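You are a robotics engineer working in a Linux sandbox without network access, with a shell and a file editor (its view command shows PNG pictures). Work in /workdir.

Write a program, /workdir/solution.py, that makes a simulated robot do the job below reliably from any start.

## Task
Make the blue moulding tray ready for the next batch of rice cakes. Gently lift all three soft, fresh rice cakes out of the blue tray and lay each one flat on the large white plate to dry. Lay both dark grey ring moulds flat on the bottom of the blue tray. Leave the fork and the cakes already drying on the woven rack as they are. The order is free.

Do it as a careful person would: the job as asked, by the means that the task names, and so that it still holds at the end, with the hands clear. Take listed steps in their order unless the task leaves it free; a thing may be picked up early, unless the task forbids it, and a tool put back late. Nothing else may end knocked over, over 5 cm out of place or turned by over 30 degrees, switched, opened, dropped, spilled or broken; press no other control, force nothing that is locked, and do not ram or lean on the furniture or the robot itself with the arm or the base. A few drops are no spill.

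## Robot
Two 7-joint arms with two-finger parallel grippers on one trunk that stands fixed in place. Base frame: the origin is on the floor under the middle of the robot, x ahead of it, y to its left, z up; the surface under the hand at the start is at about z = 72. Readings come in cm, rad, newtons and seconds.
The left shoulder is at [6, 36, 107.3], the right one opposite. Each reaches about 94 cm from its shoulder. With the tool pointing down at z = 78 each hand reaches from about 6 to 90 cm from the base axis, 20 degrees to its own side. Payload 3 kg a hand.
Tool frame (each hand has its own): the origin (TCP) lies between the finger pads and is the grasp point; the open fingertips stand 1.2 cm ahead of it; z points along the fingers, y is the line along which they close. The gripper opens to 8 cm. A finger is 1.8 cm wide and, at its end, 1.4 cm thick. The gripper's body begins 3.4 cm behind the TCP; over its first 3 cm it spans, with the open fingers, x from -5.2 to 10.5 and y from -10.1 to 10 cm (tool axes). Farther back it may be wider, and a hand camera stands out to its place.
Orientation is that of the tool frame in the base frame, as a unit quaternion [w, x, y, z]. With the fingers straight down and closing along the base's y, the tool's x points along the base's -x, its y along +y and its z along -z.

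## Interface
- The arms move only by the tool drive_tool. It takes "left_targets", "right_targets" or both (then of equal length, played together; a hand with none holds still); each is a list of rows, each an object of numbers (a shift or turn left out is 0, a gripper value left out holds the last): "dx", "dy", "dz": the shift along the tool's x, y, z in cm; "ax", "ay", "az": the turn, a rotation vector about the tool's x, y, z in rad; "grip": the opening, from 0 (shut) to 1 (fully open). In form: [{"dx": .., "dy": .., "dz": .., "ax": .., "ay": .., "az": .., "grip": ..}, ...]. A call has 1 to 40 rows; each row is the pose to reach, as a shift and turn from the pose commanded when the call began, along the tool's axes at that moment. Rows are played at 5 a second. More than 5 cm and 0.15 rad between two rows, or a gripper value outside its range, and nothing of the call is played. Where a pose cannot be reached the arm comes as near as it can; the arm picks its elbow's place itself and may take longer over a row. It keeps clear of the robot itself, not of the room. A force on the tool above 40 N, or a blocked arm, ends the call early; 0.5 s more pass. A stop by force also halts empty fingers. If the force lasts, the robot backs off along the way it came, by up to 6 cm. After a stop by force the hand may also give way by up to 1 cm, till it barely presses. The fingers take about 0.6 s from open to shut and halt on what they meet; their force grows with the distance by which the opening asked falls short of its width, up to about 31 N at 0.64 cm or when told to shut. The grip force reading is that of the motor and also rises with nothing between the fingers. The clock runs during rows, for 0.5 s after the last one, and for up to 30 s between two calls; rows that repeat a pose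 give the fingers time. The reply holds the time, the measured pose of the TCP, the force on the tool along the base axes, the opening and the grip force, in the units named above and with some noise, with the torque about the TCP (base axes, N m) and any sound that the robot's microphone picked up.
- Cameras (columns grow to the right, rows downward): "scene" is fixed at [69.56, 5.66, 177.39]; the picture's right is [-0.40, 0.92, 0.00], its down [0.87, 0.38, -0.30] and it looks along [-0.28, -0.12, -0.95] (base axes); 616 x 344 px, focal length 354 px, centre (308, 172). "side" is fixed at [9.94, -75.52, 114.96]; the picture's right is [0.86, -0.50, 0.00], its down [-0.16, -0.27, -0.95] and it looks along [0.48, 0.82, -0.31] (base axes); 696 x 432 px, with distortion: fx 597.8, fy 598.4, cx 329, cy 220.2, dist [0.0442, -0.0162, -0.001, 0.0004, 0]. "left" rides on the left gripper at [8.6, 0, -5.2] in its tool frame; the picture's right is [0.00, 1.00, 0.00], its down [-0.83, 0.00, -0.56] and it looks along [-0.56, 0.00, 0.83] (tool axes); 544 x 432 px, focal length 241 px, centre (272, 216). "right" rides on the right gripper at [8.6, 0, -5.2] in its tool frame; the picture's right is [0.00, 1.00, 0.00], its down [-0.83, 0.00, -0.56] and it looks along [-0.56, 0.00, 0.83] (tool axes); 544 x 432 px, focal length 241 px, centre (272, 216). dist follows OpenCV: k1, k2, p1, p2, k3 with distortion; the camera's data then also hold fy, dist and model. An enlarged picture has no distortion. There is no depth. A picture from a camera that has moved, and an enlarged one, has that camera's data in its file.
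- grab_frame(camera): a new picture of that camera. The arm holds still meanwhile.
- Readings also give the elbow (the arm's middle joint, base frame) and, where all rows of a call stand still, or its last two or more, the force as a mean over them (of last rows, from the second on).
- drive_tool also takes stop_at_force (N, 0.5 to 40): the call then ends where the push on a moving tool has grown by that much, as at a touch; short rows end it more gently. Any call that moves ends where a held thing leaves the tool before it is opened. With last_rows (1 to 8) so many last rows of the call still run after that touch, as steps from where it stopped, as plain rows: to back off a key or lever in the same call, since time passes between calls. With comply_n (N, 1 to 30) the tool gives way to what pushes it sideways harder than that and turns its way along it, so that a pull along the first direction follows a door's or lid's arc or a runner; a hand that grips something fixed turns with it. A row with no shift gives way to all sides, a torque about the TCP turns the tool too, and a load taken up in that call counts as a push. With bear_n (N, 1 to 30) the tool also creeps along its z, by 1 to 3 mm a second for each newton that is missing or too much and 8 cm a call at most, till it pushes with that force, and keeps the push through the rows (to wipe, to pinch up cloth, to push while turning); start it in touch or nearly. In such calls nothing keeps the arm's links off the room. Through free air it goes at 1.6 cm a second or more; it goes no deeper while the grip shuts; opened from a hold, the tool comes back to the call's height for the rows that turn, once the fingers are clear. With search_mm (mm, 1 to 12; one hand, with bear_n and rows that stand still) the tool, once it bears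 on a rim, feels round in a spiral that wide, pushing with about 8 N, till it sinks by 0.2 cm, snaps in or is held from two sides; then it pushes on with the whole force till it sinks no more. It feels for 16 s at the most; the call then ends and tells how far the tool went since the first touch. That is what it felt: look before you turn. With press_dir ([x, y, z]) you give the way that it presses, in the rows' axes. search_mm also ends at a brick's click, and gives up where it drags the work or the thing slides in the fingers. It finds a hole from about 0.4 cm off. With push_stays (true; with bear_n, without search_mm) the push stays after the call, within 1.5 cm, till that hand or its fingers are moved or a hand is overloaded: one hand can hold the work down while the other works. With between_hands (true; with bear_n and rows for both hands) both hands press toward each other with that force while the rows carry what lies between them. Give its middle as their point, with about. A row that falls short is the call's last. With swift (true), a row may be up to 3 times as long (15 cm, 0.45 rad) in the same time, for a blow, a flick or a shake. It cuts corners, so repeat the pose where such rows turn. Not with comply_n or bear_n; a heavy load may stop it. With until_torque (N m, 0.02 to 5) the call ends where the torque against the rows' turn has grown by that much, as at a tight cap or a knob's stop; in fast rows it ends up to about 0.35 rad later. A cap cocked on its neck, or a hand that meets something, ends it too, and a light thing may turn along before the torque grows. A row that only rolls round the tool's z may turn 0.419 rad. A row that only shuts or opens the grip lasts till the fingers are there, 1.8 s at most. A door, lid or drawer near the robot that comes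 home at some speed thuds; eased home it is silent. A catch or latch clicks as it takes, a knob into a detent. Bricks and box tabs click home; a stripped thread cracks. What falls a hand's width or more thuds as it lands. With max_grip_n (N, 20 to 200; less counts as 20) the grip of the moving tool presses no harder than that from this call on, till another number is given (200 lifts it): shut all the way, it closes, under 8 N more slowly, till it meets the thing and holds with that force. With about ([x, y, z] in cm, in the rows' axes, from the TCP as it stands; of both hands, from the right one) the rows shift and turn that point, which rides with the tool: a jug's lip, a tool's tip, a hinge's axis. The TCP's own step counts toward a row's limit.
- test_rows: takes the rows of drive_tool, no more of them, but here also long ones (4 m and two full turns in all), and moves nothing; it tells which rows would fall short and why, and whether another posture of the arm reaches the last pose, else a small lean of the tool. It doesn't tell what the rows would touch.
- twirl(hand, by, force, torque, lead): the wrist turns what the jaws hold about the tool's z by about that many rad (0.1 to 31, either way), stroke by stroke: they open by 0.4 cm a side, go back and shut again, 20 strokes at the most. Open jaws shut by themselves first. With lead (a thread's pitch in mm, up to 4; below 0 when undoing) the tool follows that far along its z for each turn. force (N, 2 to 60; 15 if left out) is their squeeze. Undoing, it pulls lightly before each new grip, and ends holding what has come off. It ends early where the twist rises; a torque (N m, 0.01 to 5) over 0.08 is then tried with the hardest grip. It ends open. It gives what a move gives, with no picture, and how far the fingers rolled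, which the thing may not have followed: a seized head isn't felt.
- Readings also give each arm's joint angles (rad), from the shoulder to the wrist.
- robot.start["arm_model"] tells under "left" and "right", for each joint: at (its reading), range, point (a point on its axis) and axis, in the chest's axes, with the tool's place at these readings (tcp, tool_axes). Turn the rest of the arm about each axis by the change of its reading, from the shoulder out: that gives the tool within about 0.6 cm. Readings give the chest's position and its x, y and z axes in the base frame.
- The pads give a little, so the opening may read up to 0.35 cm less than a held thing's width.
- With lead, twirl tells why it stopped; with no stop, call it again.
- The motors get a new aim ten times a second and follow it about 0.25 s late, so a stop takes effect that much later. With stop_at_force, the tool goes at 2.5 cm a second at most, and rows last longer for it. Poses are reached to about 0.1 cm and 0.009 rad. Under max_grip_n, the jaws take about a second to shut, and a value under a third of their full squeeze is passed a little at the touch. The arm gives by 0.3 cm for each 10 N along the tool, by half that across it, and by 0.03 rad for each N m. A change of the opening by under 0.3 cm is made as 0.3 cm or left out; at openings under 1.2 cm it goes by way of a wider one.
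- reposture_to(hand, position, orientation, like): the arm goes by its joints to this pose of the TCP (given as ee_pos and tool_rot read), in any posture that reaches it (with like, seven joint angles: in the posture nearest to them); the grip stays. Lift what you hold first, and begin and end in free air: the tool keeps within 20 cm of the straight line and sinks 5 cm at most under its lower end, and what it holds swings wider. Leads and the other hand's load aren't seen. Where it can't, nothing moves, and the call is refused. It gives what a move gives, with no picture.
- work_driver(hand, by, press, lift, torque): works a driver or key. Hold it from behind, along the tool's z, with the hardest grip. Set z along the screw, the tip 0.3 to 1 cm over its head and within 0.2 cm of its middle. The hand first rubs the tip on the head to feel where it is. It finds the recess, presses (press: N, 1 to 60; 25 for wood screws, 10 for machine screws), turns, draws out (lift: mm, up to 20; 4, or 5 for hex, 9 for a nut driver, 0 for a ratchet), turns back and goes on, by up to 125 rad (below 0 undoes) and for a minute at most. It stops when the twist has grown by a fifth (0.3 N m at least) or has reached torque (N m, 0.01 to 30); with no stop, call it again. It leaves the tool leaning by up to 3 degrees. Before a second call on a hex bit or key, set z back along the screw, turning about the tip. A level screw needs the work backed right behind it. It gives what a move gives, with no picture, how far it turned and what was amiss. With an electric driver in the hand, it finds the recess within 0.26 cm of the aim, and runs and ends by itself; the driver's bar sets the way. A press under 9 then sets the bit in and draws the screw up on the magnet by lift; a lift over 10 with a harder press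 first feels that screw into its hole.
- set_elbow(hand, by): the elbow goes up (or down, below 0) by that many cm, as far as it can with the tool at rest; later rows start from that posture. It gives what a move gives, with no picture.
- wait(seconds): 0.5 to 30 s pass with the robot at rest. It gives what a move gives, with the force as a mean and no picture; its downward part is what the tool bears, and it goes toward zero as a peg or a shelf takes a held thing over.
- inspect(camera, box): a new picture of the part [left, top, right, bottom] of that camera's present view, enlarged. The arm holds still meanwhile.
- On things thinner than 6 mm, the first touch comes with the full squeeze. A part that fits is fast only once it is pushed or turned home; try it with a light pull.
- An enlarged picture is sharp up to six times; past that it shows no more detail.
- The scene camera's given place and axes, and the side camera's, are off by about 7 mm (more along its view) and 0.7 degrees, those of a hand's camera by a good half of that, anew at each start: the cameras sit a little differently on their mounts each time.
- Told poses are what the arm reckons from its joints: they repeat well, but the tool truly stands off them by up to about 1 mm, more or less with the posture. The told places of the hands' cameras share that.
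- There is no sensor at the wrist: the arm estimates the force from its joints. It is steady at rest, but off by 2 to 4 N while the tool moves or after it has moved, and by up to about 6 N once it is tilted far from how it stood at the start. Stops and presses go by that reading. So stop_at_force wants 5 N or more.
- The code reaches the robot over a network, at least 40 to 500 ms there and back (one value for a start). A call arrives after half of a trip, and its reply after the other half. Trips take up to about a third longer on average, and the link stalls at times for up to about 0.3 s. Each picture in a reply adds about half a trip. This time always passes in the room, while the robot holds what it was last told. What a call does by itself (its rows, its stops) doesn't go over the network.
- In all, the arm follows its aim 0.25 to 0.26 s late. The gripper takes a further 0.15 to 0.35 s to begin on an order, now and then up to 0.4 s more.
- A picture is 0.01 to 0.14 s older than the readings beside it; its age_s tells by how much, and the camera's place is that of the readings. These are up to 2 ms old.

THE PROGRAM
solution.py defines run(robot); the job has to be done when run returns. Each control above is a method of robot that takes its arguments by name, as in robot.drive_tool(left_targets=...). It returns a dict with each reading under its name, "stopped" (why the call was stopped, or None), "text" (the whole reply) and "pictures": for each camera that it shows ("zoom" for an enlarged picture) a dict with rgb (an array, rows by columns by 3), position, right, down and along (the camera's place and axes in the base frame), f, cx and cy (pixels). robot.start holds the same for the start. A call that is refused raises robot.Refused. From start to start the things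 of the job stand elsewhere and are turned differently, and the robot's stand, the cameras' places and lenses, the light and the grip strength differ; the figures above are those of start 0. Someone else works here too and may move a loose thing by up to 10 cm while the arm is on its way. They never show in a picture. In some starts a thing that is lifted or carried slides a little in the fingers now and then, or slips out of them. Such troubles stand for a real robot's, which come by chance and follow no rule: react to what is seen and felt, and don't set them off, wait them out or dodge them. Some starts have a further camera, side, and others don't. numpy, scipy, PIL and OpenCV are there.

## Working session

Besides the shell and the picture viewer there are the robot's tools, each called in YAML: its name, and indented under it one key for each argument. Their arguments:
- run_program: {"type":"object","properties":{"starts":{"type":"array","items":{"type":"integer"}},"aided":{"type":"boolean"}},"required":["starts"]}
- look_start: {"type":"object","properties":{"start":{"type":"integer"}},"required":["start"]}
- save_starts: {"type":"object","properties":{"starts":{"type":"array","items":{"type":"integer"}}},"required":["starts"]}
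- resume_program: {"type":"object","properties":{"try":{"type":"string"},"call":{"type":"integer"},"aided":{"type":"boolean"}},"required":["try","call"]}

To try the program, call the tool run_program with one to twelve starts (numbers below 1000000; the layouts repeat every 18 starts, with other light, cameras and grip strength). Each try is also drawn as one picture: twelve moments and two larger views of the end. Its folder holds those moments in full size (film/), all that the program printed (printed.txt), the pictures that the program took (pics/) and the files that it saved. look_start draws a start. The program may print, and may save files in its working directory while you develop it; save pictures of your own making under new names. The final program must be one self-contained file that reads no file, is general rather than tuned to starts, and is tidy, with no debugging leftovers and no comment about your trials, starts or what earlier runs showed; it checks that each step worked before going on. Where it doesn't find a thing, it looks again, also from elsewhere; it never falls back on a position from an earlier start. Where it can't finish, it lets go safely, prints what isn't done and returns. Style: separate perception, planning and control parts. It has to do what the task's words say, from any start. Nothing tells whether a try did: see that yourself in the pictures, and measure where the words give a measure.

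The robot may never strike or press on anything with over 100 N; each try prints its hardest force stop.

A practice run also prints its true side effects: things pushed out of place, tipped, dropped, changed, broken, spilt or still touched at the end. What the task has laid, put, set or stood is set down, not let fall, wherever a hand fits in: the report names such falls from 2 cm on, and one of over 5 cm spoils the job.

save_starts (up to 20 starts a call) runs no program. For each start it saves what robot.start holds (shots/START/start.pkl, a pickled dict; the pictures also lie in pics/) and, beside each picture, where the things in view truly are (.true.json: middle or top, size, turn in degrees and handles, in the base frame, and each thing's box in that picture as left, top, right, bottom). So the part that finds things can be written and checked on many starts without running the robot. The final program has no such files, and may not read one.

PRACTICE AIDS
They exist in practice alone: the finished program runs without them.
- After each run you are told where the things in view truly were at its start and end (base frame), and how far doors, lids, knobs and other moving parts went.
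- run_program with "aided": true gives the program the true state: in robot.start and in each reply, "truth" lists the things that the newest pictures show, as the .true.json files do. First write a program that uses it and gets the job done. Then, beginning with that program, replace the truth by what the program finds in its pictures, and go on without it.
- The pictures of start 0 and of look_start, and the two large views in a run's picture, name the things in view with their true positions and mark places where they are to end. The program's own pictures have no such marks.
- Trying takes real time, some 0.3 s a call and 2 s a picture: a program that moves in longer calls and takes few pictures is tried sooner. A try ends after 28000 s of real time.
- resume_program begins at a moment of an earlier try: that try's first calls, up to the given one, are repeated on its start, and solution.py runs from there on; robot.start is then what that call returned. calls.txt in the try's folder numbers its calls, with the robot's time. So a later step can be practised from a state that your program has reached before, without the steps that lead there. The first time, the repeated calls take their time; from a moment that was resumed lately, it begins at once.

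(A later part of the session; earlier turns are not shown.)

View /tmp/ends.png

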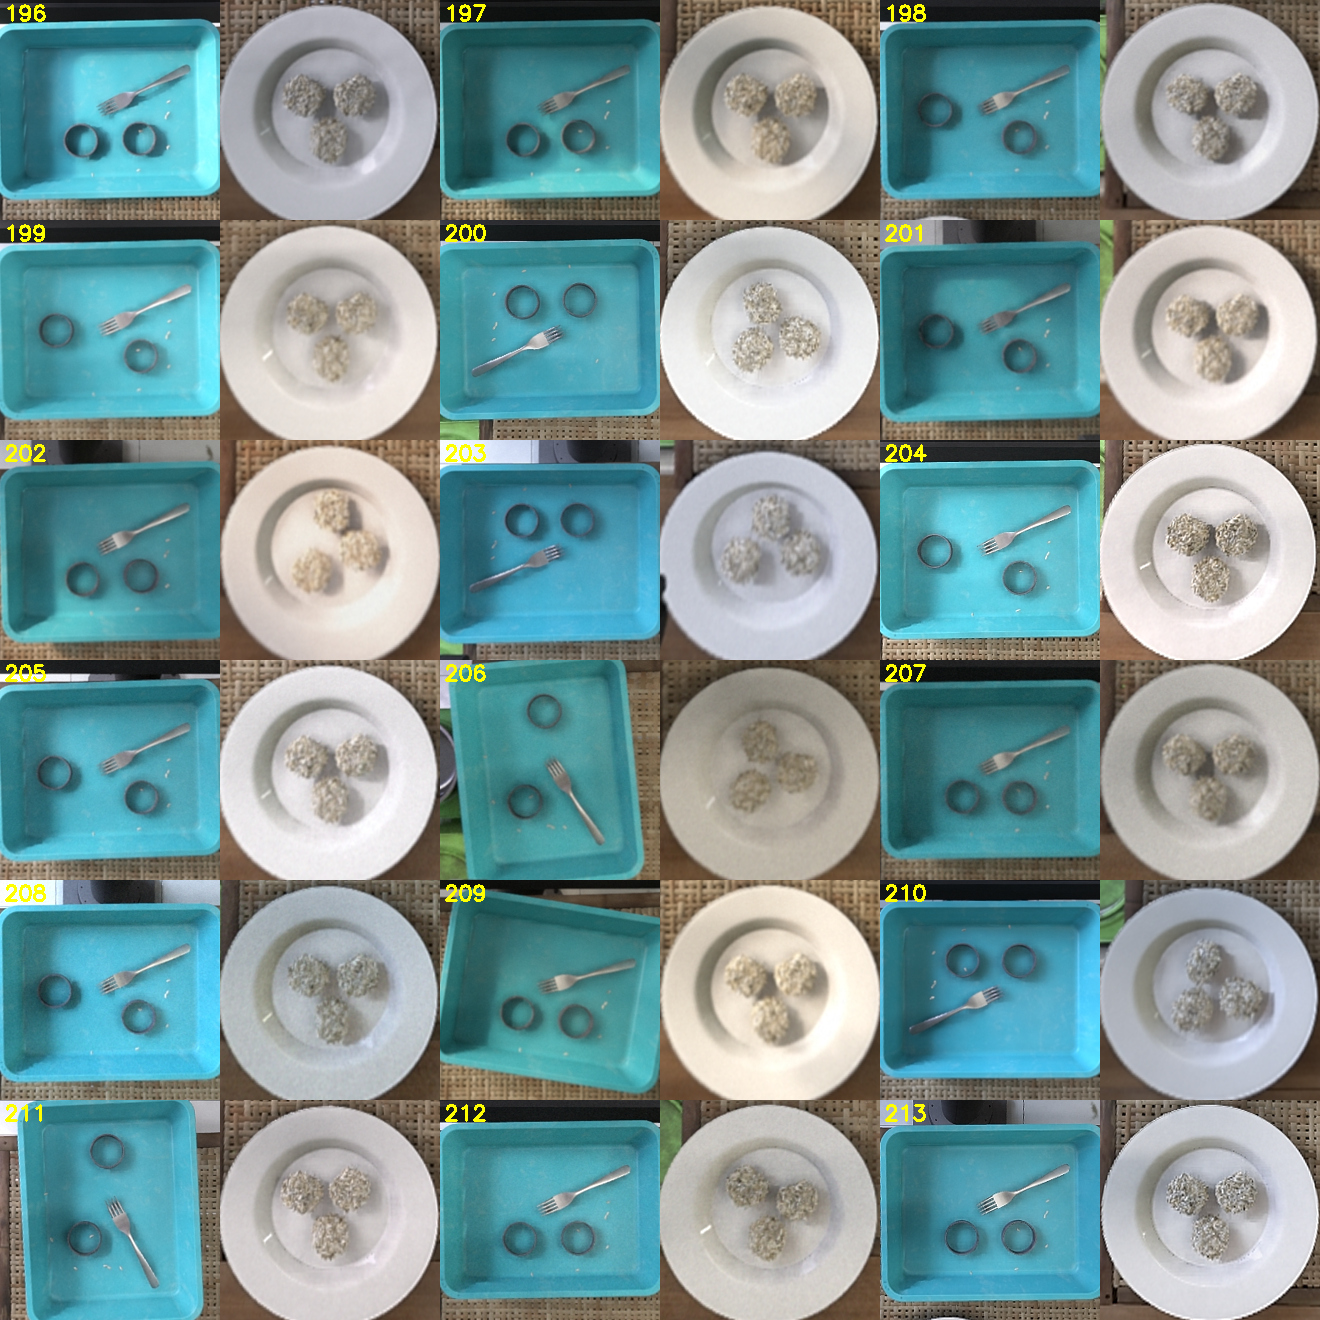

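View /tmp/o.png

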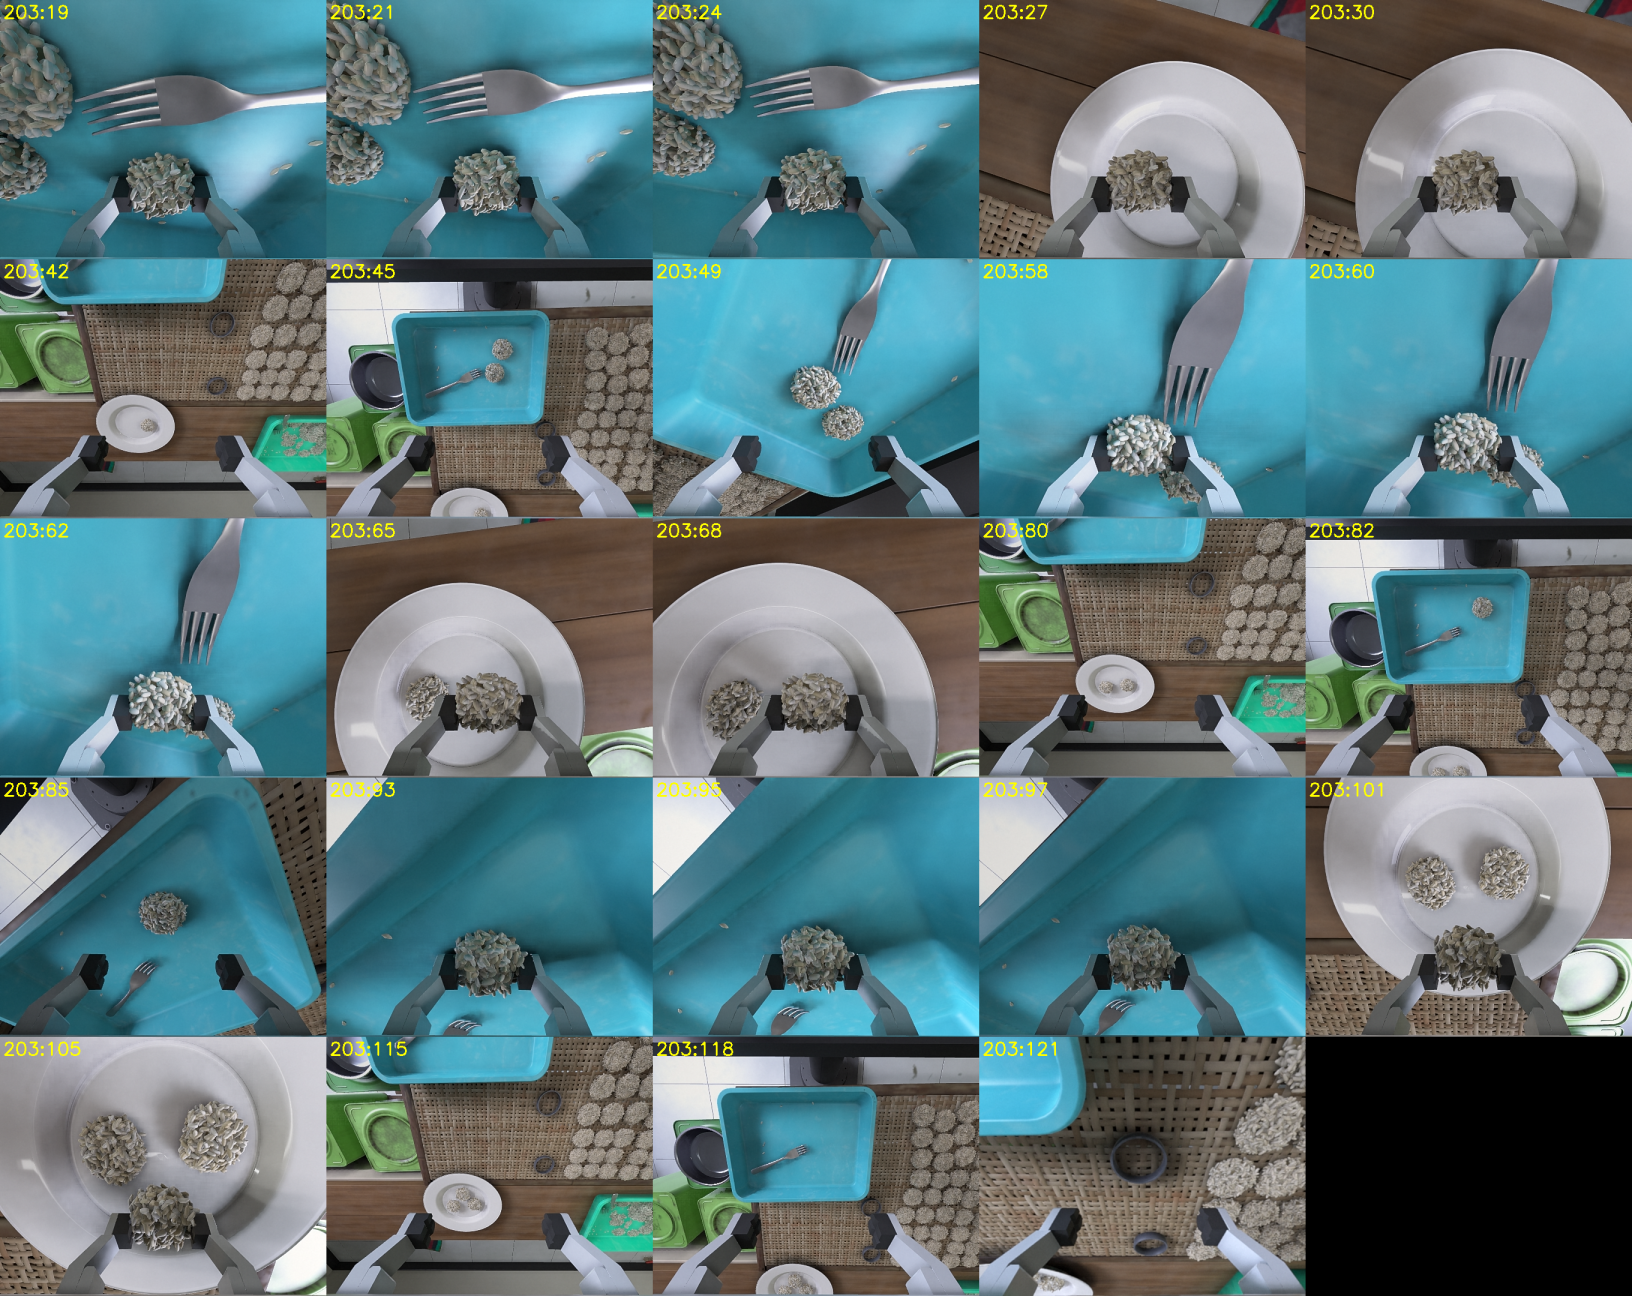

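```bash
cd /workdir; md5sum solution.py; cat src_v10/[a-e]_*.py | grep -v '# DEV$' | md5sum; grep -nE "open\(|pickle|truth|LOG|DEV|import " solution.py; python3 -m pyflakes solution.py; cat runs/08[12]_start*/printed.txt | sort | uniq -c
```

```text
d1a2c7d8e0ec3aa9a71dd9c406fa7b0d  solution.py
d1a2c7d8e0ec3aa9a71dd9c406fa7b0d  -
8:from contextlib import suppress
9:from dataclasses import dataclass, field, replace
10:from itertools import combinations, product
12:import cv2
13:import numpy as np
14:from scipy.optimize import minimize
15:from scipy.spatial.transform import Rotation
     18 Done: the cakes lie on the plate and the rings in the tray.
      1 Looking again: the rice cake is not held well enough to be carried.
python3.13: No module named pyflakes
```

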